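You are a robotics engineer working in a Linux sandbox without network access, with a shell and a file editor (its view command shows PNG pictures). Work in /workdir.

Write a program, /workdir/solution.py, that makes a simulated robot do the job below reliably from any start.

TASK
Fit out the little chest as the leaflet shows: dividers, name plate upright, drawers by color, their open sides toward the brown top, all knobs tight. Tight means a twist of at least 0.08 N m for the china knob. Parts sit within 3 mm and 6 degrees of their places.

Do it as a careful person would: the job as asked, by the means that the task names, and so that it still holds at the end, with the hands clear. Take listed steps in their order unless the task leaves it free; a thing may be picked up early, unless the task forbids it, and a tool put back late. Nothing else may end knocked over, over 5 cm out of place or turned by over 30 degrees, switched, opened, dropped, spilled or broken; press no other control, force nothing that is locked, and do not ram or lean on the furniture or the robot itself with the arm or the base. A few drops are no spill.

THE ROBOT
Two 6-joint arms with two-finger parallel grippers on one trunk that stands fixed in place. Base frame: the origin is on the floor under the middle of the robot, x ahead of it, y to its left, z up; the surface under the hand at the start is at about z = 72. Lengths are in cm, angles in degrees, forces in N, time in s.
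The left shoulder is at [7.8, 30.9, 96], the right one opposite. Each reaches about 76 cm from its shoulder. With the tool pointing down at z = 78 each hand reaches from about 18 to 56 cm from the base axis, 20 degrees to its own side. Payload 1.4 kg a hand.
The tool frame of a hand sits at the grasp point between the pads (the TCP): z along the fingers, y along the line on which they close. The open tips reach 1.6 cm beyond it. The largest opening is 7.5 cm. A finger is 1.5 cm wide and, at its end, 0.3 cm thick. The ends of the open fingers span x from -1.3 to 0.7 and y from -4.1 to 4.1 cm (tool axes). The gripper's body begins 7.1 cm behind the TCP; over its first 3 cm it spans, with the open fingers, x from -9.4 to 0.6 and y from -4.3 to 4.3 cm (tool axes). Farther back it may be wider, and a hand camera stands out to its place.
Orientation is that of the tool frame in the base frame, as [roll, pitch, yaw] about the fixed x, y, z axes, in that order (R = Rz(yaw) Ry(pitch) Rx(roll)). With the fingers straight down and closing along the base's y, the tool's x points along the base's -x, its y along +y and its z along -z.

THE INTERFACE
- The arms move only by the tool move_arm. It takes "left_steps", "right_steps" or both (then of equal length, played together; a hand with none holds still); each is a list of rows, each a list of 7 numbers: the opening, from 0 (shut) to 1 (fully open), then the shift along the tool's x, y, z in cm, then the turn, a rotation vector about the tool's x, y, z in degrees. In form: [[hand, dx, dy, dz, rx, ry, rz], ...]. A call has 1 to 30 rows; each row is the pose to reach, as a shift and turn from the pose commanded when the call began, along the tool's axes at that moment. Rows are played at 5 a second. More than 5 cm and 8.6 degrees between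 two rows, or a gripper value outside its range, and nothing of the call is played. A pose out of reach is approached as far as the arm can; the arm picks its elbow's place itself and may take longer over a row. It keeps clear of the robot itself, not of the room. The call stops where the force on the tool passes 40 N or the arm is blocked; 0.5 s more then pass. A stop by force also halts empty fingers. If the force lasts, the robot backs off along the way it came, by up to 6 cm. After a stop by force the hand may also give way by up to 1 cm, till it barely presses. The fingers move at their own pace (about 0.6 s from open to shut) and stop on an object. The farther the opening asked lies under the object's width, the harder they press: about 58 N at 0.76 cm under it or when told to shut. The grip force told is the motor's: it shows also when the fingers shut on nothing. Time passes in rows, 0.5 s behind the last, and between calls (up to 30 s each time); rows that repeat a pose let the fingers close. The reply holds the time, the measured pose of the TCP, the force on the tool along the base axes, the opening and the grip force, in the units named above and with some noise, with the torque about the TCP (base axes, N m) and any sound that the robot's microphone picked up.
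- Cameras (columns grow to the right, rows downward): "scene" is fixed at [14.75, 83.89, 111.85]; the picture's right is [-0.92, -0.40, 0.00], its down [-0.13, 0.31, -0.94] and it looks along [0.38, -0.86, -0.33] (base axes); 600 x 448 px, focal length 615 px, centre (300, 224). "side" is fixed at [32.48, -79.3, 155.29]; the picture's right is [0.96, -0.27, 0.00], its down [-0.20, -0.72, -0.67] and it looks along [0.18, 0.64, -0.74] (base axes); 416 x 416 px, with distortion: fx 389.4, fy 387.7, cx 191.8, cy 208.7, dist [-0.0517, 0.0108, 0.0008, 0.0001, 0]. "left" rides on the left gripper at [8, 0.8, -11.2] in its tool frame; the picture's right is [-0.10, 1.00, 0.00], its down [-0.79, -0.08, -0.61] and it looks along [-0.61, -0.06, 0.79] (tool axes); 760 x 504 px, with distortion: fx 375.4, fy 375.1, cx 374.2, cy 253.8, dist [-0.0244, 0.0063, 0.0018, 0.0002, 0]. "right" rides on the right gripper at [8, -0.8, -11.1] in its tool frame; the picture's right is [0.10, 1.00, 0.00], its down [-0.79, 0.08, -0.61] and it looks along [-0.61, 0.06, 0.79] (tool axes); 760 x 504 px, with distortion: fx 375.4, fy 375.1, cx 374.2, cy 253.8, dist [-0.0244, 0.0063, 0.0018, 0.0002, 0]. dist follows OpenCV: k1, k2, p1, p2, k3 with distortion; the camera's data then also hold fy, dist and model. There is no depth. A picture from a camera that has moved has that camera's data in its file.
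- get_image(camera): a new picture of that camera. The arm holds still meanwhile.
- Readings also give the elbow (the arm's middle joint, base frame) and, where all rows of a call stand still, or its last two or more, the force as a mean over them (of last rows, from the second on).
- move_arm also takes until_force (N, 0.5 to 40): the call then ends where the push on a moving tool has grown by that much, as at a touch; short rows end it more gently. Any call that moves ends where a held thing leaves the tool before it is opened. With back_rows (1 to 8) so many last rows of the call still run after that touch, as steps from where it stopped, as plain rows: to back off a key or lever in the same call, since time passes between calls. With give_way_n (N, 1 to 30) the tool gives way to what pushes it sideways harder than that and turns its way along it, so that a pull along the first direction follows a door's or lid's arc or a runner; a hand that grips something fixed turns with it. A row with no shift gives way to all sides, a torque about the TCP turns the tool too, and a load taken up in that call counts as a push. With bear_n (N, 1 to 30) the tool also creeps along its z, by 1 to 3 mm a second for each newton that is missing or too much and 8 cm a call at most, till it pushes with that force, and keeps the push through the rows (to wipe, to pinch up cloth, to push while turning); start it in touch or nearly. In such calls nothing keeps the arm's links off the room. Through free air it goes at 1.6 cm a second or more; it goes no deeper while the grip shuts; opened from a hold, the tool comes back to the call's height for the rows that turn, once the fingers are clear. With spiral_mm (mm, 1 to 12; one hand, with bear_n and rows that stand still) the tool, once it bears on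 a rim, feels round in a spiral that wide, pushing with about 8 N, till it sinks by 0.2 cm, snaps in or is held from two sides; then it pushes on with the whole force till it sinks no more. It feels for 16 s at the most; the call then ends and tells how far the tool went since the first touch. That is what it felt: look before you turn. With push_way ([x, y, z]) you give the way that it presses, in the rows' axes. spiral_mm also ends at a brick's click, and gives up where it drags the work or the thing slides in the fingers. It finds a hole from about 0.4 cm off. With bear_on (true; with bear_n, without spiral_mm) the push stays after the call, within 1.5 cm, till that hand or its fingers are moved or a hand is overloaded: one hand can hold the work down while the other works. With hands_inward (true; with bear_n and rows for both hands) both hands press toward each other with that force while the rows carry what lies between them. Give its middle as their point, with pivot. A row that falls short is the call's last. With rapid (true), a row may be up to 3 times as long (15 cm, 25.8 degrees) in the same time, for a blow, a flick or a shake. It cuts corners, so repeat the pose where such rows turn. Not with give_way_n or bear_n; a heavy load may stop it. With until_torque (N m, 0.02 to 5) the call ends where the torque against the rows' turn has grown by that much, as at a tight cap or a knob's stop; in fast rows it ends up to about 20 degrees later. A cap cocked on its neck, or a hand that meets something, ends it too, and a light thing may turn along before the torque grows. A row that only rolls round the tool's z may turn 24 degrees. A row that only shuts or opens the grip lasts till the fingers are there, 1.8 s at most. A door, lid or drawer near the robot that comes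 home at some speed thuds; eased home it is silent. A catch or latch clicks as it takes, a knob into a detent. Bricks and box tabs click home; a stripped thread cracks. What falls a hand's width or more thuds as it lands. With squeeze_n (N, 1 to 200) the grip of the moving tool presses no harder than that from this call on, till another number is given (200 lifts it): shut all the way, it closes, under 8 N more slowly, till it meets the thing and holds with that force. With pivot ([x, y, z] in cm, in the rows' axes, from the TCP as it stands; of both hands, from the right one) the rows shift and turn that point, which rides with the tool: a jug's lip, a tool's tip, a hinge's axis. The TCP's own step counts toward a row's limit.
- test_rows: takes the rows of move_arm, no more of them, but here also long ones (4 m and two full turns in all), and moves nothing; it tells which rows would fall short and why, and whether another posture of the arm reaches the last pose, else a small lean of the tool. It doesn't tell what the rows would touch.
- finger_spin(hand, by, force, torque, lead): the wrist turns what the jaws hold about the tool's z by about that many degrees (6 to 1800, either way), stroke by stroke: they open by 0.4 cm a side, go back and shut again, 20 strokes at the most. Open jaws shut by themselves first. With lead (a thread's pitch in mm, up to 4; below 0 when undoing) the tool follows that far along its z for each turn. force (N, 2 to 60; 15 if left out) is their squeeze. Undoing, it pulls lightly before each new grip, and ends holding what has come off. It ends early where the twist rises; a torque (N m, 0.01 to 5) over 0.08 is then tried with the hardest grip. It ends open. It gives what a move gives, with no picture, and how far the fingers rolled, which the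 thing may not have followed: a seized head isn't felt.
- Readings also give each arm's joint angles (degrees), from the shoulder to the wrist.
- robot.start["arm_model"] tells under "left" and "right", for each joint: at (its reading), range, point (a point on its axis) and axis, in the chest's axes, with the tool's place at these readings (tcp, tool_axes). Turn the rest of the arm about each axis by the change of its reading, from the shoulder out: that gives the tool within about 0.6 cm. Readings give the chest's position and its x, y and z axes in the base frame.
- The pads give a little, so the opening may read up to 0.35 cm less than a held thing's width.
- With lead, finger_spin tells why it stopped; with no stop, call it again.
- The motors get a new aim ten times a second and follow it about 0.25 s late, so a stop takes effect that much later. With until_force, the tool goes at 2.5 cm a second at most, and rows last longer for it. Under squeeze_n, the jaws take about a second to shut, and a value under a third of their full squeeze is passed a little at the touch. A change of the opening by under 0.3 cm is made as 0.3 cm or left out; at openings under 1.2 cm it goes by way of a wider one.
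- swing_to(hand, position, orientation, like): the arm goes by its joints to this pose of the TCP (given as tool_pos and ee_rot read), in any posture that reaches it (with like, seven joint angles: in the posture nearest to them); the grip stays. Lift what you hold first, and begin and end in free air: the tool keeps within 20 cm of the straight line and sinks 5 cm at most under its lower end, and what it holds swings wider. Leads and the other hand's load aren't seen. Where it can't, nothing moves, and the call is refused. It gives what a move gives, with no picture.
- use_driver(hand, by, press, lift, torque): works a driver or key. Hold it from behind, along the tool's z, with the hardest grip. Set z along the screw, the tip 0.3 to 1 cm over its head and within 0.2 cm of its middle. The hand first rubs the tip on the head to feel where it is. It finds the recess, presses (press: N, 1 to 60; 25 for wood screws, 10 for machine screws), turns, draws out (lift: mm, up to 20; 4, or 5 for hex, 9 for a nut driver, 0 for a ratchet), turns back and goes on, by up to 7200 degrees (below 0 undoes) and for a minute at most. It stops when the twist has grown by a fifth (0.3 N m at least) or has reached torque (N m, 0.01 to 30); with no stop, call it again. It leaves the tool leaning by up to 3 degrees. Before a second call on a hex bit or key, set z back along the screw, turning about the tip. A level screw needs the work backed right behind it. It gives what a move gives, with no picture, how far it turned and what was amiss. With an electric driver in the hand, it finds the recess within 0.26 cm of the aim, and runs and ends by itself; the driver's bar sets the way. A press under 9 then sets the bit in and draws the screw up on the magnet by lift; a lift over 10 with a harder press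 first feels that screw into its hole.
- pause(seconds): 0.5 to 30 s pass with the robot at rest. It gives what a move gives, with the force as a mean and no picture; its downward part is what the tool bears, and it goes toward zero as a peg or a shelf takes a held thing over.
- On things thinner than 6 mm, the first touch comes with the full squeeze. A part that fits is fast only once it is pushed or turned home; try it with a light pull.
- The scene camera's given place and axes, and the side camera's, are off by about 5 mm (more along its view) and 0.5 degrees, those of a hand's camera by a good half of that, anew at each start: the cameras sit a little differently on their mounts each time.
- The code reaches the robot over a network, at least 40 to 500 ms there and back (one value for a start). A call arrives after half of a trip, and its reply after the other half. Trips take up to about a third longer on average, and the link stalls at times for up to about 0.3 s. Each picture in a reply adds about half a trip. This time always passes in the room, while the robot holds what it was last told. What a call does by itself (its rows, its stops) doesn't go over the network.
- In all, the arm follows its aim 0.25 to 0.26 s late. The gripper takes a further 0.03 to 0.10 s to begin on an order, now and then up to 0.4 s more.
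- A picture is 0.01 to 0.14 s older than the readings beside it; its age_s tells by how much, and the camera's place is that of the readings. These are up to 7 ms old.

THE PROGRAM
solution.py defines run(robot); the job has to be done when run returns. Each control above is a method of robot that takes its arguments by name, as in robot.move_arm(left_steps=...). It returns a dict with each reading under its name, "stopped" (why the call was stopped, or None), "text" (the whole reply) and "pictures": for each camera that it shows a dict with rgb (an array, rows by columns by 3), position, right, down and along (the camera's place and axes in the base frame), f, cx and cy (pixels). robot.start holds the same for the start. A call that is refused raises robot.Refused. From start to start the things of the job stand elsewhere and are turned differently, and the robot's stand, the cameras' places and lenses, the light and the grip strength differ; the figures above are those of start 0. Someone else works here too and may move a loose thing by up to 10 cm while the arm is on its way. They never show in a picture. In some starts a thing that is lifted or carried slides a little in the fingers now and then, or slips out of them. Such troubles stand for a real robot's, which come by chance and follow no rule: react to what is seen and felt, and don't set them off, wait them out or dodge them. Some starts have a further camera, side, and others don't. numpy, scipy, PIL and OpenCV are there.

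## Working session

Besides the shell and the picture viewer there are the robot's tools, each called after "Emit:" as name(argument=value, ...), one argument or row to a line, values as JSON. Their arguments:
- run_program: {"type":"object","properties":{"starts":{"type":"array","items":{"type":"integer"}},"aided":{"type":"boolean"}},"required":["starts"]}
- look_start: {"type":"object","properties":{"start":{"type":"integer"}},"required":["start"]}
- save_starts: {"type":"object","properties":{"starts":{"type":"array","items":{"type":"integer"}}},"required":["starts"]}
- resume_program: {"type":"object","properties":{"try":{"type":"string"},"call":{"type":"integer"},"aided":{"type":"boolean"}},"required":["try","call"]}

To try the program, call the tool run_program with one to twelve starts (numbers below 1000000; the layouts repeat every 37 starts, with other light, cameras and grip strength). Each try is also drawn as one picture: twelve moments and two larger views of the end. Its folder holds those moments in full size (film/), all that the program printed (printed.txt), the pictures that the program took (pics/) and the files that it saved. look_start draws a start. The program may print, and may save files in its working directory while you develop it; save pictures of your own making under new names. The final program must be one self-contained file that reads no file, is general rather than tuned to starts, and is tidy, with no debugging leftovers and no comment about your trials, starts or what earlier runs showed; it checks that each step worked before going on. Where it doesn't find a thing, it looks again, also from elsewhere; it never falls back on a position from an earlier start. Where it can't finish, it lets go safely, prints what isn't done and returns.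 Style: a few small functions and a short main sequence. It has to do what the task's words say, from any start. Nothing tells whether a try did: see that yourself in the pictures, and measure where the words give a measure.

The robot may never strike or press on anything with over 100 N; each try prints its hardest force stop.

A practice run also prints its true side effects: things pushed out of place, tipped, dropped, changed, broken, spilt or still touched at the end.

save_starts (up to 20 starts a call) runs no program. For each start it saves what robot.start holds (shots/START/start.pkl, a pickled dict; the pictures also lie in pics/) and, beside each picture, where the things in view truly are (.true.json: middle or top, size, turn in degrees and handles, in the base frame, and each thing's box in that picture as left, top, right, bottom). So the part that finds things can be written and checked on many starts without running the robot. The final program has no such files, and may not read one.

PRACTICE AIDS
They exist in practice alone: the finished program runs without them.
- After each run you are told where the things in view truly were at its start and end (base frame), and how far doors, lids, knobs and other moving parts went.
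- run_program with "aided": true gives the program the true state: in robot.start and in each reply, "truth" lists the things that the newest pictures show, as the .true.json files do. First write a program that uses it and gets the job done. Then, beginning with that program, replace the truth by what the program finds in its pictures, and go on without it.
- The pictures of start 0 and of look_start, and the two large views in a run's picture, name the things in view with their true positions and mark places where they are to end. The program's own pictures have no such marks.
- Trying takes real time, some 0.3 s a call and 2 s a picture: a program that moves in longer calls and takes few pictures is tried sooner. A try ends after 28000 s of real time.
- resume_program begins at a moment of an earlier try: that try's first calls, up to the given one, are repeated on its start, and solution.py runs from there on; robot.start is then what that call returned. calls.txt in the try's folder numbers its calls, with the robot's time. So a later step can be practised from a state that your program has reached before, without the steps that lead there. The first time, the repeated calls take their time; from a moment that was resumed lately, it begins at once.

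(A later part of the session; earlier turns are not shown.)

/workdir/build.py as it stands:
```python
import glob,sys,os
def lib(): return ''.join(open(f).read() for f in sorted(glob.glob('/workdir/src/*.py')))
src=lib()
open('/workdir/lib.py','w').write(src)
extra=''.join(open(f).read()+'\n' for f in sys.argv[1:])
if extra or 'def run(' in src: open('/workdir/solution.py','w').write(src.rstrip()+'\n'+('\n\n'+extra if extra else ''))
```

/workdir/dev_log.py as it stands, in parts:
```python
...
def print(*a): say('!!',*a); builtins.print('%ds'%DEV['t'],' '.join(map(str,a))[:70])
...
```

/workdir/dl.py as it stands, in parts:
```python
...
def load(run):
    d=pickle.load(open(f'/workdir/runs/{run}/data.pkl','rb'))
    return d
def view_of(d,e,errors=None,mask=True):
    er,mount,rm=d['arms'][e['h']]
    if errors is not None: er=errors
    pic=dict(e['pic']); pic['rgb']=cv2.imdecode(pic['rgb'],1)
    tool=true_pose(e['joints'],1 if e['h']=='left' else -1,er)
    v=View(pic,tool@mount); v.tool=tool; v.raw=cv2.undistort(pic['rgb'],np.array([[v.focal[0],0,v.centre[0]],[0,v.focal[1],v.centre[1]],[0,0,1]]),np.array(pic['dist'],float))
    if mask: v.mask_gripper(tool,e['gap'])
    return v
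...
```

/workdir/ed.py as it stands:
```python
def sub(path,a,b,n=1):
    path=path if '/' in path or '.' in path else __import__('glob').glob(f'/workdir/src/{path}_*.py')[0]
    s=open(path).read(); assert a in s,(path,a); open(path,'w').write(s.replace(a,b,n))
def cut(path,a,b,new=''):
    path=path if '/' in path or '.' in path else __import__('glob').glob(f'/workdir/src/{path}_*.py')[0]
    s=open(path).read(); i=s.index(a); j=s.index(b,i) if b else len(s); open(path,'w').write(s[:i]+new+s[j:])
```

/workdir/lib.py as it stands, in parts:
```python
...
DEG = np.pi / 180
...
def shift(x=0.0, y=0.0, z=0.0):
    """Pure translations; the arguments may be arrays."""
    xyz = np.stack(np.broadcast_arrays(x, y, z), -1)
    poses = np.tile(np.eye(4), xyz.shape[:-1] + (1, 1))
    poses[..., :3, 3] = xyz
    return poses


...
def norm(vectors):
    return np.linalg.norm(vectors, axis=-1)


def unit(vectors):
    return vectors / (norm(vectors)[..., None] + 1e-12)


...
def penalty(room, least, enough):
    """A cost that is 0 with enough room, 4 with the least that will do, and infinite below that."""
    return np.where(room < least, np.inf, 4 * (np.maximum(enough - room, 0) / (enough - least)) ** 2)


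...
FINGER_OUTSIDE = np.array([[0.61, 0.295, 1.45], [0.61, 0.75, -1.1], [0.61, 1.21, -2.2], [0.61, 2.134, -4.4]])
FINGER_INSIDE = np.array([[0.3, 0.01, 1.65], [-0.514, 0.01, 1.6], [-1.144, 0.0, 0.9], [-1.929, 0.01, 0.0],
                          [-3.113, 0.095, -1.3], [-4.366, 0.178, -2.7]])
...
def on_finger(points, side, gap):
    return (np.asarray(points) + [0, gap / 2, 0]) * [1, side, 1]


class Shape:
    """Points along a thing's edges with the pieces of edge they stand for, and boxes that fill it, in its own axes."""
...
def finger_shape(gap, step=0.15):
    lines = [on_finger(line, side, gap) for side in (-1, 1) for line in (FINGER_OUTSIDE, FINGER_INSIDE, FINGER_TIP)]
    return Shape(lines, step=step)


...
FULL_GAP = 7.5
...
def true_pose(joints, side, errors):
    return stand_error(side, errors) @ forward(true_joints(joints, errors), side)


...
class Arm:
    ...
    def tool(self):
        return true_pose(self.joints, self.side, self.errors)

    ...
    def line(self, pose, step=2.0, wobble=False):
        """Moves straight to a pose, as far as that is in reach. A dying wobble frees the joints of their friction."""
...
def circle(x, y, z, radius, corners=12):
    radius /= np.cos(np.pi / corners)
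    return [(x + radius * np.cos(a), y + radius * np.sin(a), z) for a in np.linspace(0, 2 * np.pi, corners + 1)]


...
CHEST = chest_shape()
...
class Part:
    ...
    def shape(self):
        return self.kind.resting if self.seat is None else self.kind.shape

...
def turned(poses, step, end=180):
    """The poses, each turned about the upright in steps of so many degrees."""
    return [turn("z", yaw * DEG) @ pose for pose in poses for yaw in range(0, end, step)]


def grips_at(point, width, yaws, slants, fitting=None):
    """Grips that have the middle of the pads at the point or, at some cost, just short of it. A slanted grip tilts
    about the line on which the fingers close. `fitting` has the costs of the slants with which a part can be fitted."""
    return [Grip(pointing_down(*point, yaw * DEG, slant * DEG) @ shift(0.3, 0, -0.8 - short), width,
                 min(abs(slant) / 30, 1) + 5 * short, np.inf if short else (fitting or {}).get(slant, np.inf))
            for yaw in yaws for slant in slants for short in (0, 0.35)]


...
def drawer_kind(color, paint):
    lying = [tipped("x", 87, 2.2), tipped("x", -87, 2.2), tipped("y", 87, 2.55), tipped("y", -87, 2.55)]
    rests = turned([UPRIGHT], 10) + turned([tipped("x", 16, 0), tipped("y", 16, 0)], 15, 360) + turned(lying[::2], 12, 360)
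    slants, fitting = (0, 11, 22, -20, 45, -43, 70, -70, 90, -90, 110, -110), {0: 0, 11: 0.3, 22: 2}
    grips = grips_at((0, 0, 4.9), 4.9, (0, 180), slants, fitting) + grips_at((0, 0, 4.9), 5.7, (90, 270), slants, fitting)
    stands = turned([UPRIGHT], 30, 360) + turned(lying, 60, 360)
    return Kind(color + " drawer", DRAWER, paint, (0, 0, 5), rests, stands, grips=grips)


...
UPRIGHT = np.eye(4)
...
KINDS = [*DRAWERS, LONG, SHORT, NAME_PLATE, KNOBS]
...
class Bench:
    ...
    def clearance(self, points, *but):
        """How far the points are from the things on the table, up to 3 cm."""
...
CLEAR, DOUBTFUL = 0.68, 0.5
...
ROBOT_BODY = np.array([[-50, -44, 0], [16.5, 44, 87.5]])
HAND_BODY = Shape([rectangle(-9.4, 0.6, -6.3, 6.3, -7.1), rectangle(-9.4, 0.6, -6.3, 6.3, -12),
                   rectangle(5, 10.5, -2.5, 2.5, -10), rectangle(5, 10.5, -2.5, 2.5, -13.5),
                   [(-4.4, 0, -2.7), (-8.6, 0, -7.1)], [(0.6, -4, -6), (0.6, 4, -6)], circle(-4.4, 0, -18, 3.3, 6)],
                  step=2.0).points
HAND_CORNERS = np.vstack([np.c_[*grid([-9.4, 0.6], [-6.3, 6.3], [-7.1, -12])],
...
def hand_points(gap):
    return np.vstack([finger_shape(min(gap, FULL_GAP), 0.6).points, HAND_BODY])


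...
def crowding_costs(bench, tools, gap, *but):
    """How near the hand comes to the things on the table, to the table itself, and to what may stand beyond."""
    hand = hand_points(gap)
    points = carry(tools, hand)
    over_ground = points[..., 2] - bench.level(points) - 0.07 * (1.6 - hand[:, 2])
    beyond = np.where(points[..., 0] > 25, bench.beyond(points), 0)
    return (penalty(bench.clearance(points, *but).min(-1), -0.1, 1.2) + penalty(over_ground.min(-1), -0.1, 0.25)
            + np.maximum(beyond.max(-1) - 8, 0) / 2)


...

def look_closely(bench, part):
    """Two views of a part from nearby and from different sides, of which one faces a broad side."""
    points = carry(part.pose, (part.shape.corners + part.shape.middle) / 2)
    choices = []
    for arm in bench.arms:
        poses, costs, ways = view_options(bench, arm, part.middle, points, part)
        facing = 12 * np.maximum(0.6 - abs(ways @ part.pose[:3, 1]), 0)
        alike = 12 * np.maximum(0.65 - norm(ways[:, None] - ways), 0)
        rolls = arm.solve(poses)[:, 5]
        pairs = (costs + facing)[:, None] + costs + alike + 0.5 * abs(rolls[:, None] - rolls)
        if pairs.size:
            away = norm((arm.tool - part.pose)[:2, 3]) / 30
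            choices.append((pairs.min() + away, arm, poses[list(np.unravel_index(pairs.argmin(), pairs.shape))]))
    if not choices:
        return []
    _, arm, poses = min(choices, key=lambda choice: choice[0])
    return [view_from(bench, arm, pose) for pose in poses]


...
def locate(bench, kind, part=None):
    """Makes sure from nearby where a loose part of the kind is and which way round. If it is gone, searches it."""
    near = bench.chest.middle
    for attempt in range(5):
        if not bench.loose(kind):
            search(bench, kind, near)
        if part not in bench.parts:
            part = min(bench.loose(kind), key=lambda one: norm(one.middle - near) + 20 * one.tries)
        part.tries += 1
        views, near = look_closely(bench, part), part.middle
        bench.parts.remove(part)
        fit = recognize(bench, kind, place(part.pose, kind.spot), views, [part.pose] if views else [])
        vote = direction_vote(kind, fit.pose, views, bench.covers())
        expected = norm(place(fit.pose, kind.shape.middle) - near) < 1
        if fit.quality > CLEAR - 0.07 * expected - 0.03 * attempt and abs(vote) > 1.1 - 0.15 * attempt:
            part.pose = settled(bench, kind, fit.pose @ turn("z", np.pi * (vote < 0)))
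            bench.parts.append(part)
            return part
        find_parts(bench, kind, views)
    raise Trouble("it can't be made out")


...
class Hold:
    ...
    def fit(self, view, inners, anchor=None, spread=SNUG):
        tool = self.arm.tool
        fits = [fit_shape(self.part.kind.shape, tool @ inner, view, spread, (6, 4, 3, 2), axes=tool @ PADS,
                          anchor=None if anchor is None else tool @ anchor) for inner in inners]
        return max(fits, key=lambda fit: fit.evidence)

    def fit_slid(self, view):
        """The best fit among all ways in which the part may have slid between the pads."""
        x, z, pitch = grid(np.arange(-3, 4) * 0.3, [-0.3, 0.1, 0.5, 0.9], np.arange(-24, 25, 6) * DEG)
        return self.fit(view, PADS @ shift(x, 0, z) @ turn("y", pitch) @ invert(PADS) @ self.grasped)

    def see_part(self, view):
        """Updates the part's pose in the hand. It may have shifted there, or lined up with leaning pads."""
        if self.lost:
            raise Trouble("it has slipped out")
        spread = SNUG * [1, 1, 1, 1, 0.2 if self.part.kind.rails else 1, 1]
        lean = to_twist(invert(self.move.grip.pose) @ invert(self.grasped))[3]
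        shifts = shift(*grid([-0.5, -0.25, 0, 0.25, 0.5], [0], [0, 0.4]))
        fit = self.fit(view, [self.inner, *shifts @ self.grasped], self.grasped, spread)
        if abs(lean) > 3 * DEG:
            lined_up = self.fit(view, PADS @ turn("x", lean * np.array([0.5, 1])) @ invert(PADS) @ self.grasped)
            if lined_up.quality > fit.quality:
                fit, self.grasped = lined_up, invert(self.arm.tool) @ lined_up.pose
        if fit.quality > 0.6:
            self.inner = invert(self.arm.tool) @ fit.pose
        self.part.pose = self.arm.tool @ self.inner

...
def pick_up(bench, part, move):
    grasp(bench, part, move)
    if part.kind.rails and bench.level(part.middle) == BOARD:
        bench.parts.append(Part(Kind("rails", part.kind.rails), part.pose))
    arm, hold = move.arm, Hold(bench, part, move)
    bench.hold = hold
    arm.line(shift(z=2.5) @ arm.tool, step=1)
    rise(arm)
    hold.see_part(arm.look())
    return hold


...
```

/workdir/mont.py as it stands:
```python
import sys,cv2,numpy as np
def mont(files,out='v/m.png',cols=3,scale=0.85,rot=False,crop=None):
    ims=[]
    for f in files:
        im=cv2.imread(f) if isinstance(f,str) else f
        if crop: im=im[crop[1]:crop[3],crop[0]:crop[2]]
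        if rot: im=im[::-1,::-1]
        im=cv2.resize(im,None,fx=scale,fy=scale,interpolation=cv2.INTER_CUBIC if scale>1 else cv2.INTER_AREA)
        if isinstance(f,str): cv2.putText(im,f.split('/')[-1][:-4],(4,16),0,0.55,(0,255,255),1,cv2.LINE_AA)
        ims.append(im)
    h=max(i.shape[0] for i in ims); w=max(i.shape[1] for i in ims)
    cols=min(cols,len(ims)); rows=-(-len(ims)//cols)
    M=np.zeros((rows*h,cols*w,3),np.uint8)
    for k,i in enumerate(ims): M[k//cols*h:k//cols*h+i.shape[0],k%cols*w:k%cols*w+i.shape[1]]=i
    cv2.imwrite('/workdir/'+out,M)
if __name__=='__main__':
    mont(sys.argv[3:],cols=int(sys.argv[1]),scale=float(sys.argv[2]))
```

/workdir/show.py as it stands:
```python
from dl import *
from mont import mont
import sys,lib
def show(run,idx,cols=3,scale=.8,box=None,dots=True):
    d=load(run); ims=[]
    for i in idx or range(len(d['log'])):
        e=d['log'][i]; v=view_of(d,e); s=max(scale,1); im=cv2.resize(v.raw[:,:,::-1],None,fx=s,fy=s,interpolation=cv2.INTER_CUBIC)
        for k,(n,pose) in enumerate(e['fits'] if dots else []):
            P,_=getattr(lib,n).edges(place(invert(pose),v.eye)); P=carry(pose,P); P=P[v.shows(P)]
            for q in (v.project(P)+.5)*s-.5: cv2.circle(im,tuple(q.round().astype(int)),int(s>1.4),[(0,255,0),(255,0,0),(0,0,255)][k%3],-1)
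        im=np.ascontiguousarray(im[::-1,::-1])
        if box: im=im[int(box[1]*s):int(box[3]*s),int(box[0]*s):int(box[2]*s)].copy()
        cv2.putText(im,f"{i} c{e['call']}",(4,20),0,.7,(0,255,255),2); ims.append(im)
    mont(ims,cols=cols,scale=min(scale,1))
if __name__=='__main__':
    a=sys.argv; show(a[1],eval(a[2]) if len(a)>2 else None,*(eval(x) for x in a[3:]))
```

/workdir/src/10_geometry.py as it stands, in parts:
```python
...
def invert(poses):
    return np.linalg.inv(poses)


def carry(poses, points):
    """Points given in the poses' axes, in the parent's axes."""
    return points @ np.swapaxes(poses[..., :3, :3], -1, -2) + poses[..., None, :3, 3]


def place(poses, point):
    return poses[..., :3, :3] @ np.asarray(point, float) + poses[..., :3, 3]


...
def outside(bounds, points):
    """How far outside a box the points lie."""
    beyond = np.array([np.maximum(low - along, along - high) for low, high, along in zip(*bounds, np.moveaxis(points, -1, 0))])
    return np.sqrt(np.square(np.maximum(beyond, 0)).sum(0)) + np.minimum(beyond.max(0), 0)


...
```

```bash
cd /workdir && grep -n "#103" -B7 -A6 runs/038_start109/log.txt | cut -c1-200; echo; grep -n "!! knob: it doesn't go" -B45 -A12 runs/038_start109/log.txt | grep -v "front q" | cut -c1-200; echo; grep -n "fell short" -B12 -A8 runs/038_start78/log.txt | cut -c1-200
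```

```text
98-312/609s CP 6 yellow drawer
99-320/622s  close q0.76 vote 4.0 pics [99, 100]
100-320/622s LOCATE yellow drawer [59.9 55.7 74.4] l85 y-145 
101-320/622s  plan left w5.7 slant43 lean-15 roll78 room10 -> stand [50.5 34.5] l0
102-325/630s   sight #101 [ 0.26 -0.23 -0.05] paint 0.99
103-327/632s   sight #102 [ 0.29 -0.17 -0.01] paint 0.99
104-329/638s   grasped [-0.31  0.28 -0.08 -0.29 -0.81  0.15] gap 5.74
105:332/640s   held #103 q[0.11 0.13] [ 0.3 -0.   0.1 15.   0.8 -0.1] gap 5.74
106-336/650s   let go tz 0.03 [-3.8, 0.9, 2.4]
107-347/666s  close q0.81 vote 2.0 pics [105, 106]
108-347/666s LOCATE yellow drawer [49.8 34.6 75.5] l0 y179 
109-347/666s  plan left w4.9 slant0 lean0 roll5 room20 -> SEAT [40.9  8.9] l0
110-351/674s   sight #107 [ 0.06 -0.22  0.11] paint 1.00
111-353/675s   sight #108 [-0.02 -0.   -0.04] paint 1.00

361-995/2158s   grasped [ 0.05 -0.02  0.05 -0.05  0.18 -0.02] gap 2.17
362-998/2161s   held #251 q[0.61] [-0.1  0.  -0.   0.  -0.   0. ] gap 2.17
363-1002/2169s   let go tz -0.02 [-0.2, -1.2, 1.4]
364-1012/2182s  close q0.75 vote inf pics [253, 254]
365-1012/2182s LOCATE knob [39.8 -3.9 73.4] l0 y59 
366-1012/2182s  plan left w2.3 slant11 lean0 roll92 room21 -> SEAT [41.9 14.3] l0
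367-1018/2195s   sight #255 [-0.23 -0.46  0.11] paint 0.96
368-1020/2196s   sight #256 [0.01 0.03 0.11] paint 0.92
369-1022/2202s   grasped [ 0.01  0.19 -0.21 -0.5   0.05  0.05] gap 2.2
370-1025/2205s   held #257 q[0.55] [-0.   0.   0.2  0.  -0.   0. ] gap 2.2
372-1030/2215s    #258 off [-0.28 -0.    2.98 -1.07  0.99 -1.01] cq0.86 [-0.1 -0.1  0.3] q[0.65] [-0.  -0.   0.3  0.3  0.  -0. ] 
374-1032/2221s    #259 off [ 0.23  0.12  2.34  0.44 -0.16  0.34] cq0.84 [ 0.1  0.2 -0.2] q[0.62] [-0.  -0.   0.3  0.1 -0.1 -0. ] 
375-1035/2232s    #260 off [ 0.05 -0.16  0.92 -0.13  0.22 -0.1 ] cq0.97 [-0.   0.1  0. ]  
376-1037/2235s    #261 off [ 0.03 -0.22  2.68 -0.39  0.06  0.15] cq0.85 [ 0.1 -0.1 -0. ]  
377-1037/2235s   HEIGHT #261 teal drawer 0.17 
379-1040/2238s    #262 off [ 0.04 -0.19  2.65 -0.35 -0.03  0.16] cq0.85 [ 0.  0. -0.] q[0.66] [-0.1 -0.   0.3  0.1 -0.1 -0. ] 
381-1042/2243s    #263 off [ 0.    0.15  2.45 -0.04  0.05 -0.13] cq0.84 [-0. -0.  0.] q[0.71] [-0.1 -0.   0.3  0.2 -0.2 -0. ] 
382-1045/2254s    #264 off [ 0.04 -0.04  0.91 -0.3   0.31 -0.17] cq0.95 [-0.  -0.   0.2]  
383-1047/2258s    #265 off [-0.07 -0.22  2.73 -0.17  0.15  0.2 ] cq0.85 [ 0.  -0.  -0.2]  
384-1047/2258s   HEIGHT #265 teal drawer 0.16 
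386-1050/2260s    #266 off [-0.08 -0.13  2.59 -0.1   0.08  0.19] cq0.87 [ 0.  -0.   0.1] q[0.7] [-0.  -0.   0.3  0.  -0.3 -0. ] 
388-1052/2265s    #267 off [ 0.02 -0.12  2.64 -0.01  0.12  0.15] cq0.84 [-0.  0. -0.] q[0.72] [-0.1 -0.   0.3 -0.  -0.3 -0. ] 
389-1055/2276s    #268 off [ 0.23  0.17  0.88 -0.38  0.25 -0.2 ] cq0.95 [-0.1  0.1  0.1]  
390-1057/2280s    #269 off [ 0.02 -0.27  2.77 -0.37 -0.04  0.38] cq0.82 [ 0.1 -0.  -0.2]  
391-1057/2280s   HEIGHT #269 teal drawer 0.08 
393-1060/2282s    #270 off [ 0.03 -0.23  2.77 -0.42  0.06  0.27] cq0.83 [-0. -0.  0.] q[0.65] [-0.1 -0.   0.4  0.  -0.2 -0. ] 
395-1062/2288s    #271 off [-0.    0.12  2.59  0.03 -0.02 -0.19] cq0.83 [-0.  -0.1  0.2] q[0.7] [-0.1 -0.   0.3 -0.  -0.2 -0. ] 
396-1065/2299s    #272 off [-0.02 -0.12  0.89 -0.23  0.47 -0.08] cq0.95 [-0.   0.1  0. ]  
397-1067/2302s    #273 off [-0.01 -0.27  2.66 -0.45  0.11  0.24] cq0.84 [ 0.   0.  -0.2]  
398-1067/2302s   HEIGHT #273 teal drawer 0.09 
400-1070/2305s    #274 off [-0.04 -0.28  2.66 -0.53  0.09  0.24] cq0.85 [ 0.1 -0.  -0. ] q[0.72] [-0.1 -0.   0.3  0.  -0.2 -0. ] 
402-1072/2310s    #275 off [ 0.02  0.01  2.6   0.07  0.07 -0.31] cq0.84 [ 0.  -0.1  0.1] q[0.74] [-0.1 -0.   0.3  0.  -0.2 -0. ] 
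403-1075/2321s    #276 off [ 0.08  0.12  0.89  0.1   0.3  -0.  ] cq0.95 [-0.2  0.1  0. ]  
404-1077/2324s    #277 off [-0.1  -0.3   2.63 -0.56  0.14  0.43] cq0.86 [ 0.1  0.  -0.1]  
405-1077/2324s   HEIGHT #277 teal drawer 0.08 
406:1078/2326s !! knob: it doesn't go in
407-1085/2341s   let go tz 0.00 [-0.9, 0.4, -0.4]
408-1094/2354s CP 16 knob
409-1102/2368s  close q0.81 vote inf pics [280, 281]
410-1102/2368s LOCATE knob [ 56.  -23.1  74.3] l0 y-1 
411-1102/2368s  plan right w2.3 slant11 lean0 roll-47 room15 -> stand [36.5 -4. ] l0
412-1108/2382s   sight #282 [0.02 0.39 0.16] paint 0.98
413-1110/2383s   sight #283 [-0.03 -0.06  0.12] paint 0.96
414-1112/2389s   grasped [ 0.11 -0.12  0.08  0.21 -0.03  0.  ] gap 2.2
415-1115/2392s   held #284 q[0.64] [-0.2  0.  -0.1 -0.1  0.4  0. ] gap 2.2
416-1119/2401s   let go tz -0.03 [-0.5, -1.6, 1.8]
417-1129/2415s  close q0.75 vote inf pics [286, 287]
418-1129/2415s LOCATE knob [36.7 -4.4 73.4] l0 y0 

188-566/981s   held #159 q[0.88] [ 0.   0.  -0.   0.1 -0.6  0.1] gap 5.59
189-571/990s    #160 off [-0.14 -0.07  6.36  0.03  0.61  0.91] cq0.96 [-0.1  0.1 -0.2] q[0.86] [ 0.   0.  -0.  -0.2 -0.2 -0.1] 
190-573/995s    #161 off [ 0.26  0.16  5.62  0.34 -0.68 -0.05] cq0.96 [ 0.  -0.1  0.3] q[0.86] [ 0.   0.  -0.  -0.2 -0.2 -0.1] 
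191-575/1001s    #162 off [-0.   -0.06  3.3  -0.07 -0.14  0.03] cq0.93 [-0.   0.1 -0.2]  
192-576/1004s   let go tz 0.00 [-0.9, 0.9, 2.6]
193-579/1007s   HEIGHT #163 grey drawer 0.1 
194-579/1007s CP 11 knob
195-588/1019s  close q0.94 vote inf pics [164, 165]
196-588/1019s LOCATE knob [39.6 -4.4 73.2] l72 y-85 
197-588/1019s  plan left w2.3 slant58 lean0 roll37 room26 -> stand [43.5 20.5] l74
198-592/1032s   sight #166 [-0.31 -0.3   0.07] paint 0.78
199-594/1033s   sight #167 [-0.08 -0.02 -0.02] paint 0.66
200:595/1037s !! knob: the arm fell short
201-604/1045s CP 12 knob
202-611/1053s  close q0.80 vote inf pics [169, 170]
203-611/1053s LOCATE knob [ 32.7 -14.5  74.3] l0 y1 
204-611/1053s  plan right w2.3 slant11 lean0 roll30 room46 -> SEAT [33.9  8.7] l0
205-616/1063s   sight #171 [0.23 0.19 0.07] paint 0.99
206-618/1065s   sight #172 [ 0.06 -0.14  0.05] paint 0.99
207-620/1070s   grasped [ 0.07 -0.05 -0.01 -0.09 -0.06 -0.05] gap 2.18
208-623/1073s   held #173 q[0.67] [-0.1  0.  -0.1 -0.1  0.   0. ] gap 2.18
```

```bash
cd /workdir && grep -n "doesn't enter" -B36 -A22 runs/038_start108/log.txt | cut -c1-200; echo; grep -n "isn't where" -B6 -A8 runs/038_start106/log.txt | cut -c1-200; echo; grep -n "been moved" -B8 -A18 runs/038_start85/log.txt | cut -c1-200; grep -n "SEARCH" -B4 -A4 runs/038_start*/log.txt | cut -c1-200
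```

```text
38-162/310s    sink True [-0.01  0.2   0.34  0.39 -0.18 -0.01] 
39-162/310s   let go tz 0.04 [0.8, 0.6, 1.1]
40-165/313s   HEIGHT #56 short divider 0.24 
41-165/313s CP 3 short divider
42-173/323s  close q0.93 vote inf pics [57, 58]
43-173/323s LOCATE short divider [ 47.4 -30.6  75.1] l0 y179 
44-173/323s  plan right w0.5 slant0 lean0 roll2 room31 -> SEAT [39.2  7.2] l0
45-178/330s   sight #59 [0.04 0.26 0.03] paint 0.99
46-180/331s   sight #60 [-0.02 -0.02  0.05] paint 0.99
47-182/337s   grasped [-0.07 -0.1  -0.01  0.   -0.19 -0.01] gap 0.39
48-185/340s   held #61 q[0.9] [ 0.1 -0.   0.1 -0.3  0.1 -0.2] gap 0.39
49-188/345s   SIDE #62 [np.float64(0.74)] [-0.29 -0.09  0.14 -0.6   0.01 -0.32]
50-193/353s    #63 off [ 0.16  0.1   7.73  0.72 -8.22  0.02] cq0.80 [ 0.   0.1 -0.1] q[0.81] [ 0.   0.   0.1 -0.   0.  -0.1] 
51-195/358s    #64 off [-0.32 -0.04  6.55 -0.42 -8.23  0.17] cq0.79 [-0.  -0.1 -0.1] q[0.85] [ 0.   0.   0.1 -0.2  0.1 -0. ] 
52-197/364s    #65 off [-0.2   0.1   5.25  0.11 -8.39  0.17] cq0.78 [-0. -0. -0.]  
53-200/367s    #66 off [-0.62 -0.22  6.22 -0.46 -7.55  0.24] cq0.78 [ 0.  -0.1 -0.1] q[0.82] [ 0.2 -0.  -0.2 -0.4  0.5 -0. ] 
54-202/372s    #67 off [ 0.12 -0.13  6.2  -0.49 -8.52 -0.1 ] cq0.77 [0.  0.  0.1] q[0.85] [ 0.   0.   0.1 -0.1  0.1 -0. ] 
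55-204/378s    #68 off [ 0.36  0.14  4.85  0.37 -9.01 -0.52] cq0.75 [0.  0.1 0.2]  
56-209/385s   SIDE #69 [np.float64(0.68)] [-0.5  -0.05  0.2  -0.22  0.33 -0.25]
57-214/393s    #70 off [ 0.27  0.18  7.82  1.03 -8.63 -0.09] cq0.82 [-0.   0.1  0. ] q[0.83] [ 0.   0.   0.1  0.   0.  -0. ] 
58-216/398s    #71 off [-0.27 -0.13  6.56 -0.35 -8.47  0.11] cq0.78 [-0.  -0.2 -0.2] q[0.85] [ 0.   0.   0.1 -0.1  0.1  0. ] 
59-218/404s    #72 off [-0.21  0.12  5.25  0.57 -8.63  0.01] cq0.76 [-0.   0.   0.1]  
60-221/407s    #73 off [-0.38 -0.12  6.31  0.12 -8.15  0.15] cq0.78 [-0.  -0.1 -0.1] q[0.8] [ 0.1  0.   0.  -0.3  0.1 -0. ] 
61-223/412s    #74 off [ 0.07 -0.12  6.66 -0.17 -8.48 -0.34] cq0.79 [0.  0.1 0.1] q[0.87] [ 0.1  0.   0.1 -0.3  0.1 -0. ] 
62-225/418s    #75 off [ 0.07  0.01  4.79  0.5  -8.7  -0.14] cq0.76 [0.  0.1 0.1]  
63-227/423s    #76 off [-0.06  0.34  4.61  0.16  1.09 -0.08] cq0.84 [-0.  -0.1 -0. ]  
64-228/426s    sink False [ 0.02  0.35  4.43  0.82 -0.16  0.08] 
65-233/433s   SIDE #77 [np.float64(0.72)] [-0.4  -0.07  0.16 -0.45  0.25 -0.25]
66-238/441s    #78 off [ 0.29  0.32  7.97  1.37 -8.55  0.16] cq0.82 [0.  0.1 0. ] q[0.81] [ 0.   0.   0.1 -0.   0.1  0. ] 
67-240/446s    #79 off [-0.26  0.31  7.01  0.37 -8.45  0.26] cq0.80 [-0.  -0.2 -0.2] q[0.82] [ 0.   0.   0.1 -0.2  0.1  0. ] 
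68-242/452s    #80 off [-0.32 -0.14  5.28  0.36 -8.5   0.17] cq0.78 [-0.  0.  0.]  
69-245/455s    #81 off [-0.14  0.07  6.93  0.28 -8.63 -0.01] cq0.78 [ 0. -0.  0.] q[0.85] [ 0.   0.   0.1 -0.2  0.1  0. ] 
70-247/460s    #82 off [ 0.03  0.03  6.67  0.06 -8.88 -0.18] cq0.77 [-0.  0.  0.] q[0.88] [ 0.   0.   0.1 -0.2  0.1  0. ] 
71-249/465s    #83 off [ 0.08  0.    4.54  0.38 -8.85 -0.21] cq0.76 [-0.   0.   0.1]  
72-251/471s    #84 off [-0.01  0.06  3.87 -0.25  1.32 -0.14] cq0.86 [-0.   0.1  0.2]  
73-253/477s    sink False [ 0.1   0.14  2.19  0.49 -0.02 -0.21] 
74:254/478s !! short divider: it doesn't enter the grooves
75-259/485s   SIDE #85 [np.float64(0.74)] [-0.45 -0.07  0.09 -0.43  0.13 -0.23]
76-264/498s   let go tz 0.02 [-0.1, 0.9, -0.4]
77-274/509s DRAG [38.31  4.38] 78 None
78-274/509s CP 4 short divider
79-282/522s  close q0.93 vote inf pics [88, 89]
80-282/522s LOCATE short divider [ 36.4 -25.1  75.1] l0 y80 
81-282/522s  plan right w0.5 slant0 lean0 roll-65 room48 -> SEAT [38.9  7.3] l0
82-287/530s   sight #90 [0.12 0.19 0.06] paint 1.00
83-289/532s   sight #91 [-0.03  0.02  0.09] paint 1.00
84-291/538s   grasped [ 0.07  0.06  0.1   0.04  0.04 -0.08] gap 0.41
85-294/540s   held #92 q[0.7] [-0.1 -0.  -0.2 -0.3  0.1 -0. ] gap 0.41
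86-297/547s   SIDE #93 [np.float64(0.69)] [-0.28 -0.05  0.3  -0.16  0.17 -0.32]
87-302/555s    #94 off [ 0.11  0.19  7.42  0.7  -8.33 -0.2 ] cq0.80 [-0.  -0.1  0. ] q[0.83] [-0.1  0.  -0.  -0.  -0.1 -0. ] 
88-304/560s    #95 off [-0.34 -0.09  6.31 -0.37 -8.2   0.16] cq0.79 [-0.  -0.1 -0.1] q[0.83] [-0.1  0.  -0.  -0.2 -0.1  0. ] 
89-306/566s    #96 off [-0.15  0.23  5.27  0.51 -8.56  0.09] cq0.77 [-0.  0.  0.]  
90-309/568s    #97 off [-0.42 -0.19  6.37 -0.56 -7.86  0.2 ] cq0.79 [ 0.1 -0.1 -0. ] q[0.84] [-0.1 -0.  -0.1 -0.2 -0.   0. ] 
91-311/573s    #98 off [ 0.22  0.07  7.09  0.04 -8.82 -0.1 ] cq0.78 [-0.1  0.2  0.1] q[0.88] [-0.1 -0.  -0.1 -0.  -0.1  0. ] 
92-313/579s    #99 off [ 0.01  0.05  4.85  0.39 -8.63  0.  ] cq0.76 [-0.  0. -0.]  
93-315/585s    #100 off [-0.02  0.04  3.67 -0.04  1.46 -0.31] cq0.86 [0.  0.1 0.4]  
94-318/592s    sink True [-0.09  0.08  0.51  0.3  -0.04 -0.02] 
95-318/592s   let go tz 0.02 [-3.3, -3.1, 0.6]
96-321/595s   HEIGHT #101 short divider 0.01 

65-223/466s DRAG [38.13 -0.26] 172 None
66-223/466s CP 4 name plate
67-231/484s  close q0.92 vote -4.4 pics [75, 76]
68-231/484s LOCATE name plate [ 33. -39.  74.] l14 y-117 
69-231/484s  plan right w2.0 slant15 lean0 roll-70 room47 -> stand [ 40. -18.] l0
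70-235/491s   sight #77 [-0.06  0.05 -0.43] paint 0.99
71:237/492s !! name plate: it isn't where it was
72-245/503s DRAG [38.02 -0.1 ] 172 None
73-245/503s CP 5 name plate
74-254/523s  close q0.10 vote -2.2 pics [80, 81]
75-260/532s  close q0.99 vote -4.2 pics [82, 83]
76-260/532s LOCATE name plate [ 30.7 -47.8  72.5] l0 y-113 
77-260/532s  plan right w2.0 slant15 lean0 roll-82 room35 -> stand [ 40. -18.] l0
78-265/540s   sight #84 [-0.23 -0.01  0.43] paint 1.00
79-267/541s   sight #85 [-0.03 -0.06  0.03] paint 1.00

1-71/122s CP 0 stock
2-71/122s stock 17
3-71/122s DRAG [30.49  7.83] -21 right w1.2 slant0 lean0 roll-21 room17 -> stand [34.5  5.8] l0 yaw -36
4-75/158s   sight #32 [ 7.01  2.05 -0.07] paint 1.00
5:75/158s !! Moving the chest: it has been moved
6-83/169s DRAG [37.46  9.85] -21 right w1.2 slant0 lean0 roll65 room23 -> stand [35.5  5.9] l0 yaw -5
7-88/182s   sight #34 [-0.08  0.1   0.03] paint 1.00
8-90/184s   sight #35 [0.   0.   0.02] paint 1.00
9-92/190s   grasped [ 0.05 -0.05  0.14 -0.08  0.12  0.07] gap 1.18
10-100/202s DRAG [35.04  6.29] -5 None
11-100/202s CP 1 long divider
12-108/214s  close q0.90 vote inf pics [37, 38]
13-108/214s LOCATE long divider [ 47.9 -21.6  75.1] l0 y89 
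14-108/214s  plan right w0.5 slant0 lean0 roll-80 room33 -> SEAT [35.   6.3] l0
15-113/222s   sight #39 [-0.    0.14  0.14] paint 0.99
16-115/223s   sight #40 [-0.01 -0.03  0.04] paint 0.98
17-117/229s   grasped [-0.    0.01 -0.03  0.11 -0.12  0.04] gap 0.42
18-120/232s   held #41 q[0.76] [ 0.  -0.  -0.1 -0.6  0.2 -0.3] gap 0.42
19-123/239s   SIDE #42 [np.float64(0.81)] [-0.44 -0.16 -0.06 -0.37  1.33 -0.85]
20-128/248s    #43 off [ 0.2   0.46  7.32  0.56 -5.55  1.27] cq0.86 [ 0.1 -0.1 -0.1] q[0.77] [-0.   0.   0.1  0.1  1.   0.1] 
21-130/253s    #44 off [-0.61 -0.18  6.75 -0.11 -4.34  0.4 ] cq0.86 [ 0.1 -0.1 -0.2] q[0.73] [ 0.1 -0.  -0.2 -0.1  1.2 -0. ] 
22-132/259s    #45 off [ 0.3   0.17  4.88  0.5  -5.18 -0.43] cq0.85 [-0.1  0.   0.3]  
23-135/262s    #46 off [ 0.14 -0.31  5.89 -0.81 -4.73 -0.46] cq0.87 [-0.1  0.1  0.2] q[0.86] [ 0.  -0.  -0.1 -0.1  0.9  0. ] 
runs/038_start102/log.txt-39-163/341s   let go tz -0.04 [-3.3, -2.8, 1.6]
runs/038_start102/log.txt-40-166/345s   HEIGHT #56 short divider 0.3 
runs/038_start102/log.txt-41-166/345s CP 3 short divider
runs/038_start102/log.txt-42-174/361s  close q0.04 vote inf pics [57, 58]
runs/038_start102/log.txt:43:174/361s !! SEARCH short divider
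runs/038_start102/log.txt-44-238/496s  close q0.96 vote inf pics [75, 76]
runs/038_start102/log.txt-45-238/496s LOCATE short divider [ 47.7 -35.7  75.1] l0 y0 
runs/038_start102/log.txt-46-238/496s  plan right w0.5 slant0 lean0 roll-6 room30 -> SEAT [38.7 -2.7] l0
runs/038_start102/log.txt-47-243/504s   sight #77 [ 0.03  0.21 -0.05] paint 0.99
--
runs/038_start108/log.txt-392-1059/2278s     regrip #264 cq0.94 [-0.1 -0.1 -0.1] [0.04 0.14 0.02] gap 2.21 
runs/038_start108/log.txt-393-1060/2279s   stop: stopped in row 3 (right hand): the torque grew by the amount asked; the commanded pose is now the measured one
runs/038_start108/log.txt-394-1060/2279s     stroke to -101 tz 0.03 F [-2.0, -3.3, 0.1]
runs/038_start108/log.txt-395-1062/2281s CP 17 knob
runs/038_start108/log.txt:396:1062/2281s !! SEARCH knob
runs/038_start108/log.txt-397-1084/2310s  close q0.83 vote inf pics [269, 270]
runs/038_start108/log.txt-398-1084/2310s LOCATE knob [39.  -7.7 73. ] l177 y-156 
runs/038_start108/log.txt-399-1084/2310s  plan right w2.3 slant138 lean0 roll-48 room48 -> stand [ 43.5 -18. ] l100
runs/038_start108/log.txt-400-1089/2322s   sight #271 [ 0.02 -0.25  0.2 ] paint 0.74
--
runs/038_start78/log.txt-435-1188/2481s   stop: stopped in row 3 (left hand): the torque grew by the amount asked; the commanded pose is now the measured one
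runs/038_start78/log.txt-436-1188/2481s     stroke to -99 tz -0.02 F [-0.9, 0.2, 0.3]
runs/038_start78/log.txt-437-1190/2484s CP 17 knob
runs/038_start78/log.txt-438-1198/2493s  close q0.37 vote inf pics [289, 290]
runs/038_start78/log.txt:439:1198/2493s !! SEARCH knob
runs/038_start78/log.txt-440-1220/2523s  close q0.80 vote inf pics [296, 297]
runs/038_start78/log.txt-441-1220/2523s LOCATE knob [25.6 38.3 74.3] l0 y0 
runs/038_start78/log.txt-442-1220/2523s  plan left w2.3 slant11 lean0 roll-56 room22 -> SEAT [38.5  5.1] l0
runs/038_start78/log.txt-443-1224/2529s   sight #298 [0.1  0.06 0.12] paint 1.00
```

```bash
cd /workdir && sed -n 592,600p runs/038_start78/calls.txt | cut -c1-400; ls runs/038_start78 | head; python show.py 038_start78 "[164,166,167,168]" 2 0.9; cp v/m.png v/m1.png;  python show.py 038_start109 "[99,102,103,104,257,259,260,261]" 4 0.55
```

```text
592 1032.1 s get_image
593 1033.2 s move_arm
594 1033.3 s get_image
595 1037.2 s move_arm
596 1038.0 s swing_to
597 1039.4 s move_arm
598 1040.3 s move_arm
599 1041.5 s move_arm
600 1042.3 s swing_to
calls.txt
data.pkl
film
film.png
log.txt
pics
printed.txt
solution.py
```

View /workdir/v/m1.png

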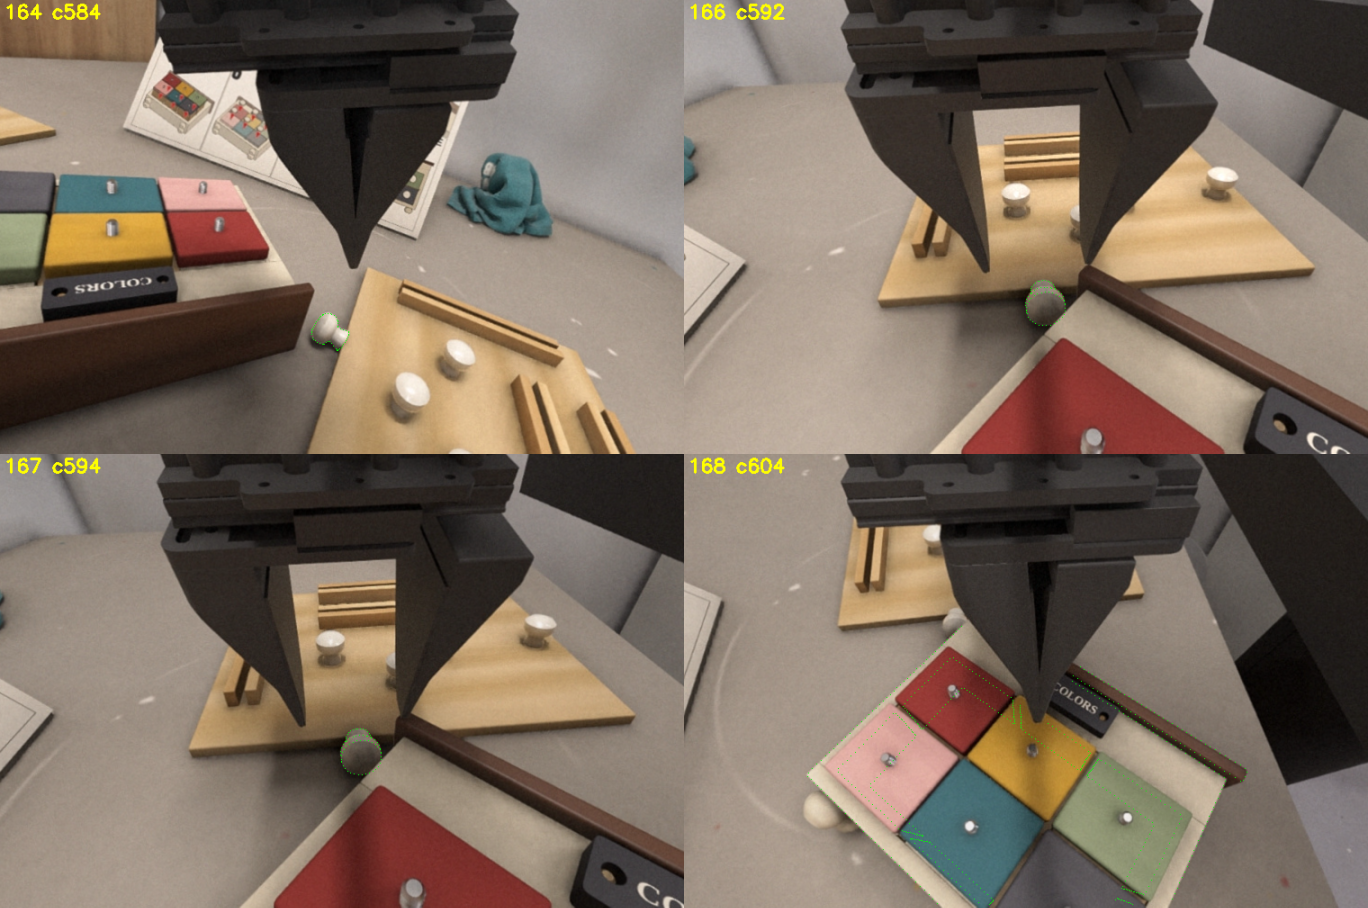

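View /workdir/v/m.png

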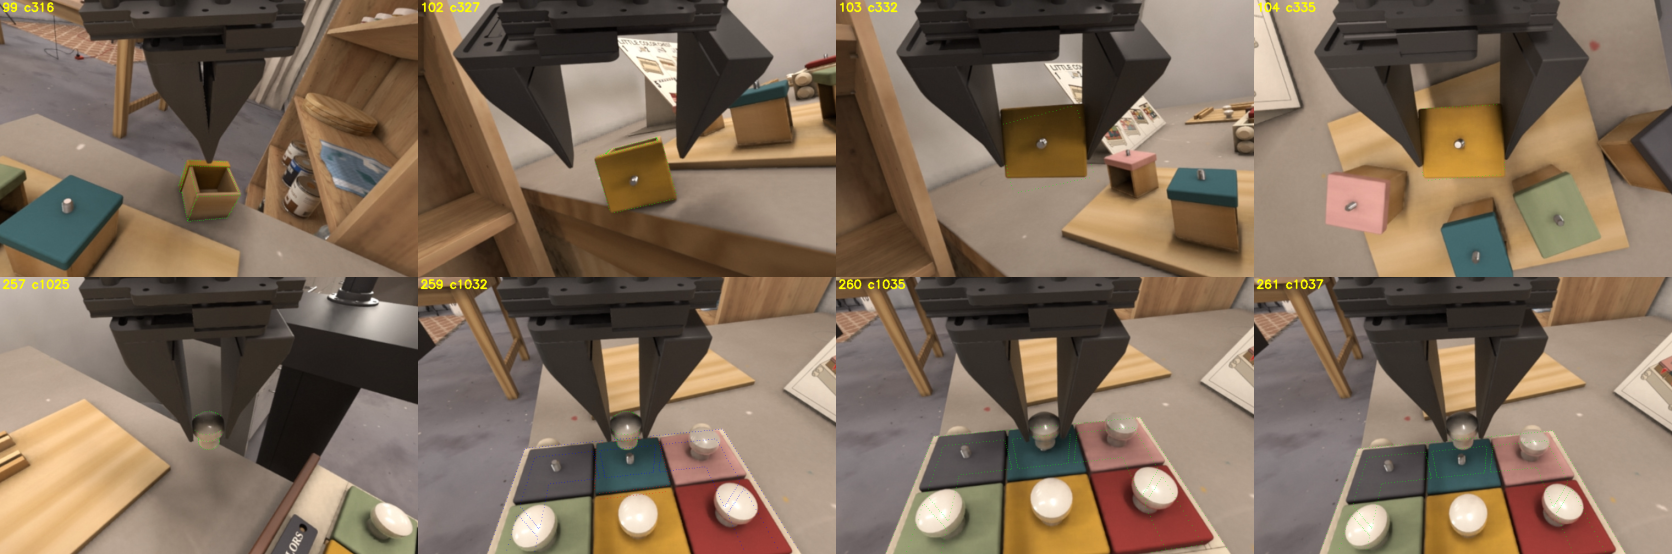

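```bash
cd /workdir && grep -n "def penalty" -A5 src/10_geometry.py; cat > h2.py <<'E'
from dl import *
d=load('038_start78'); K={k.name:k for k in KINDS}
for i in (166,167):
    e=d['log'][i]; v=view_of(d,e); ch=e['parts'][0][1]
    P=carry(invert(ch)@v.tool,hand_points(e['gap'])); o=outside(np.array([[-9.8,-6,0],[9.8,8,6.15]]),P)
    j=np.argsort(o)[:4]; print(i,v.tool[:3,3],'eye',place(invert(ch),v.eye),o[j],hand_points(e['gap'])[j],P[j])
    print('  aim',true_pose(e['aim'],1,d['arms']['left'][0])[:3,3], e['joints']/DEG,e['aim']/DEG)
print(CHEST.bounds)
E
python h2.py
```

```text
88:def penalty(room, least, enough):
89-    """A cost that is 0 with enough room, 4 with the least that will do, and infinite below that."""
90-    return np.where(room < least, np.inf, 4 * (np.maximum(enough - room, 0) / (enough - least)) ** 2)
91-
92-
93-# ---------------------------------------------------------------- the arm's build
166 [39.61 -2.15 80.52] eye [-4.45 -0.86 16.87] [0.67 1.06 1.26 1.61] [[ 0.61 -2.16  1.56]
 [ 0.61 -2.41  1.13]
 [-0.11 -2.06  1.62]
 [ 0.61 -2.52  0.49]] [[ -9.88   8.44   6.65]
 [ -9.63   8.54   7.06]
 [-10.46   8.86   6.78]
 [ -9.42   8.52   7.68]]
  aim [39.35 -2.01 79.77] [-44.81  46.38  65.15  54.8    8.29  38.94] [-44.85  47.26  65.34  54.66   8.48  39.21]
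167 [39.55 -2.4  79.79] eye [-4.67 -0.67 16.18] [0.69 0.79 1.09 1.33] [[ 0.61 -2.17  1.56]
 [ 0.61 -2.42  1.13]
 [ 0.61 -2.54  0.49]
 [-0.11 -2.08  1.62]] [[ -9.98   8.67   5.93]
 [ -9.72   8.77   6.34]
 [ -9.52   8.74   6.96]
 [-10.55   9.09   6.06]]
  aim [39.16 -3.08 76.94] [-45.09  47.63  64.64  54.38   8.31  39.05] [-45.98  51.46  64.53  51.29   8.51  39.3 ]
[[-10.4   -7.65   0.  ]
 [ 10.4    9.15   5.8 ]]
```

```bash
cd /workdir && python - <<'E'
from ed import *
# crowding weight and finger roots
sub('70','''[(-4.4, 0, -2.7), (-8.6, 0, -7.1)], [(0.6, -4, -6), (0.6, 4, -6)], circle(-4.4, 0, -18, 3.3, 6)],
                  step=2.0).points''','''[(0.6, -4, -6), (0.6, 4, -6)], circle(-4.4, 0, -18, 3.3, 6)], step=2.0).points
FINGER_ROOTS = [[FINGER_OUTSIDE[-1], (0.6, 2.8, -7.1)], [FINGER_INSIDE[-1], (-8.6, 0.3, -7.1)]]''')
sub('70','''    return np.vstack([finger_shape(min(gap, FULL_GAP), 0.6).points, HAND_BODY])''','''    gap = min(gap, FULL_GAP)
    roots = Shape([on_finger(line, side, gap) for line in FINGER_ROOTS for side in (-1, 1)], step=1.3)
    return np.vstack([finger_shape(gap, 0.6).points, roots.points, HAND_BODY])''')
sub('70','''    return (penalty(bench.clearance(points, *but).min(-1), -0.1, 1.2) + penalty(over_ground.min(-1), -0.1, 0.25)''','''    return (2 * penalty(bench.clearance(points, *but).min(-1), -0.1, 1.2) + penalty(over_ground.min(-1), -0.1, 0.25)''')
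# body grips for drawers
sub('45','''    stands = turned([UPRIGHT], 30, 360) + turned(lying, 60, 360)
''','''    grips += grips_at((0, 0, 1.5), 5.15, (90, 270), (80, -80, 115, -115)) + grips_at((0, 0, 0.3), 4.4, (0, 180), (90, -90))
    stands = turned([UPRIGHT], 30, 360) + turned(lying, 60, 360)
''')
# clear of the robot's body
sub('80','''    arm.line(shift(z=2.5) @ arm.tool, step=1)
''','''    overhung = 1.5 - outside(ROBOT_BODY, carry(part.pose, part.kind.shape.points)).min()
    if overhung > 0:
        arm.line(shift(overhung + 0.5, 0, 1) @ arm.tool, step=0.7)
    arm.line(shift(z=2.5) @ arm.tool, step=1)
''')
# slid in hand
sub('80','''        if fit.quality > 0.6:
''','''        if fit.quality < CLEAR:
            slid = self.fit_slid(view)
            if slid.quality > max(fit.quality + 0.15, CLEAR):
                fit, self.grasped = slid, invert(self.arm.tool) @ slid.pose
        if fit.quality > 0.6:
''')
# other views on later attempts
sub('75','''def look_closely(bench, part):
    """Two views of a part from nearby and from different sides, of which one faces a broad side."""''','''def look_closely(bench, part, earlier):
    """Two views of a part from nearby, of which one faces a broad side. They differ from each other and the earlier."""''')
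sub('75','''        facing = 12 *''','''        costs += sum(8 * np.maximum(0.4 - norm(ways - unit(view.eye - part.middle)), 0) for view in earlier)
        facing = 12 *''')
sub('75','''    near = bench.chest.middle
''','''    near, earlier = bench.chest.middle, []
''')
sub('75','''look_closely(bench, part), part.middle
''','''look_closely(bench, part, earlier), part.middle
        earlier += views
''')
E
python build.py dev_log.py; cat b10.py; cat p1c.py
```

```text
from dl import *
import glob,os,sys
for r in sorted(glob.glob('runs/%s_*'%sys.argv[1])):
    if not os.path.exists(r+'/data.pkl'): continue
    d=load(r[5:]); last={}; print('==',r); held={}
    for i,e in enumerate(d['log']):
        tool=true_pose(e['joints'],1 if e['h']=='left' else -1,d['arms'][e['h']][0])
        names=[t['name'] for t in e['truth'] or []]
        now={}
        for t in e['truth'] or []:
            k=t.get('id',t.get('body',t['name'])); c=np.array(t['centre'])
            if k==t['name'] and ('knob' in k or 'short' in k or 'stand' in k):
                pass
            elif k in last and norm(c-last[k][0])>1 and norm(c-tool[:3,3])>9 and last[k][2]>9: print('  moved',k,last[k][1],i,last[k][0],c)
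            last[k]=c,i,norm(c-tool[:3,3])
            if c[2]>80.6 and norm(c-tool[:3,3])<9 and e['gap']>.2:
                now[k]=place(invert(tool),c)
                if k in held and norm(now[k]-held[k])>.5: print('  slid',k,i,held[k],now[k])
        held=now
print(e['truth'][0])
from p1 import *
for s in eval(sys.argv[1]):
    b=bench_of(s); t0=time.time(); o=[]
    for step in STEPS:
        J=open_jobs(b); tried=[]
        for it in range(4 if step is not STEPS[4] else 0):
            m=plan_drag(b,J,tried)
            if not m: break
            way=blend(m.part,m.goal,np.linspace(0,1,7)); bl=[p for p,k in in_the_way(b,way[None]).items() if k[0]]
            for p in bl:
                tried.append(p)
                try: a=plan_move(b,p,m.goal@dict(J)[p.kind],way); p.pose=a.goal; o.append('aside '+p.kind.name[:4]+':'+desc(a))
                except Trouble: o.append('FAIL '+p.kind.name)
            if not bl: b.move_chest(m.goal); o.append('DRAG %s %s y%d w%.0f'%(desc(m),m.goal[:2,3],yaw_of(m.goal)/DEG,working_costs(b,b.chest.pose[None],J)[0]))
        for kind,seat in step.jobs:
            p=min(b.loose(kind),key=lambda p:norm(p.middle-b.chest.middle)); t=kind.name[:3]+':'
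            for i in range(4):
                try: m=plan_move(b,p,b.chest.pose@seat)
                except Trouble: t+='FAIL';break
                t+=desc(m)+'>'*(not m.final); p.pose=m.goal
                if m.final: break
                p.pose=settled(b,kind,p.pose)
            else: t+='LOOP'
            p.seat=seat;p.pose=b.chest.pose@seat;p.done=True;o.append(t)
    print(s,*o,'%.0fs'%(time.time()-t0),flush=True)
```

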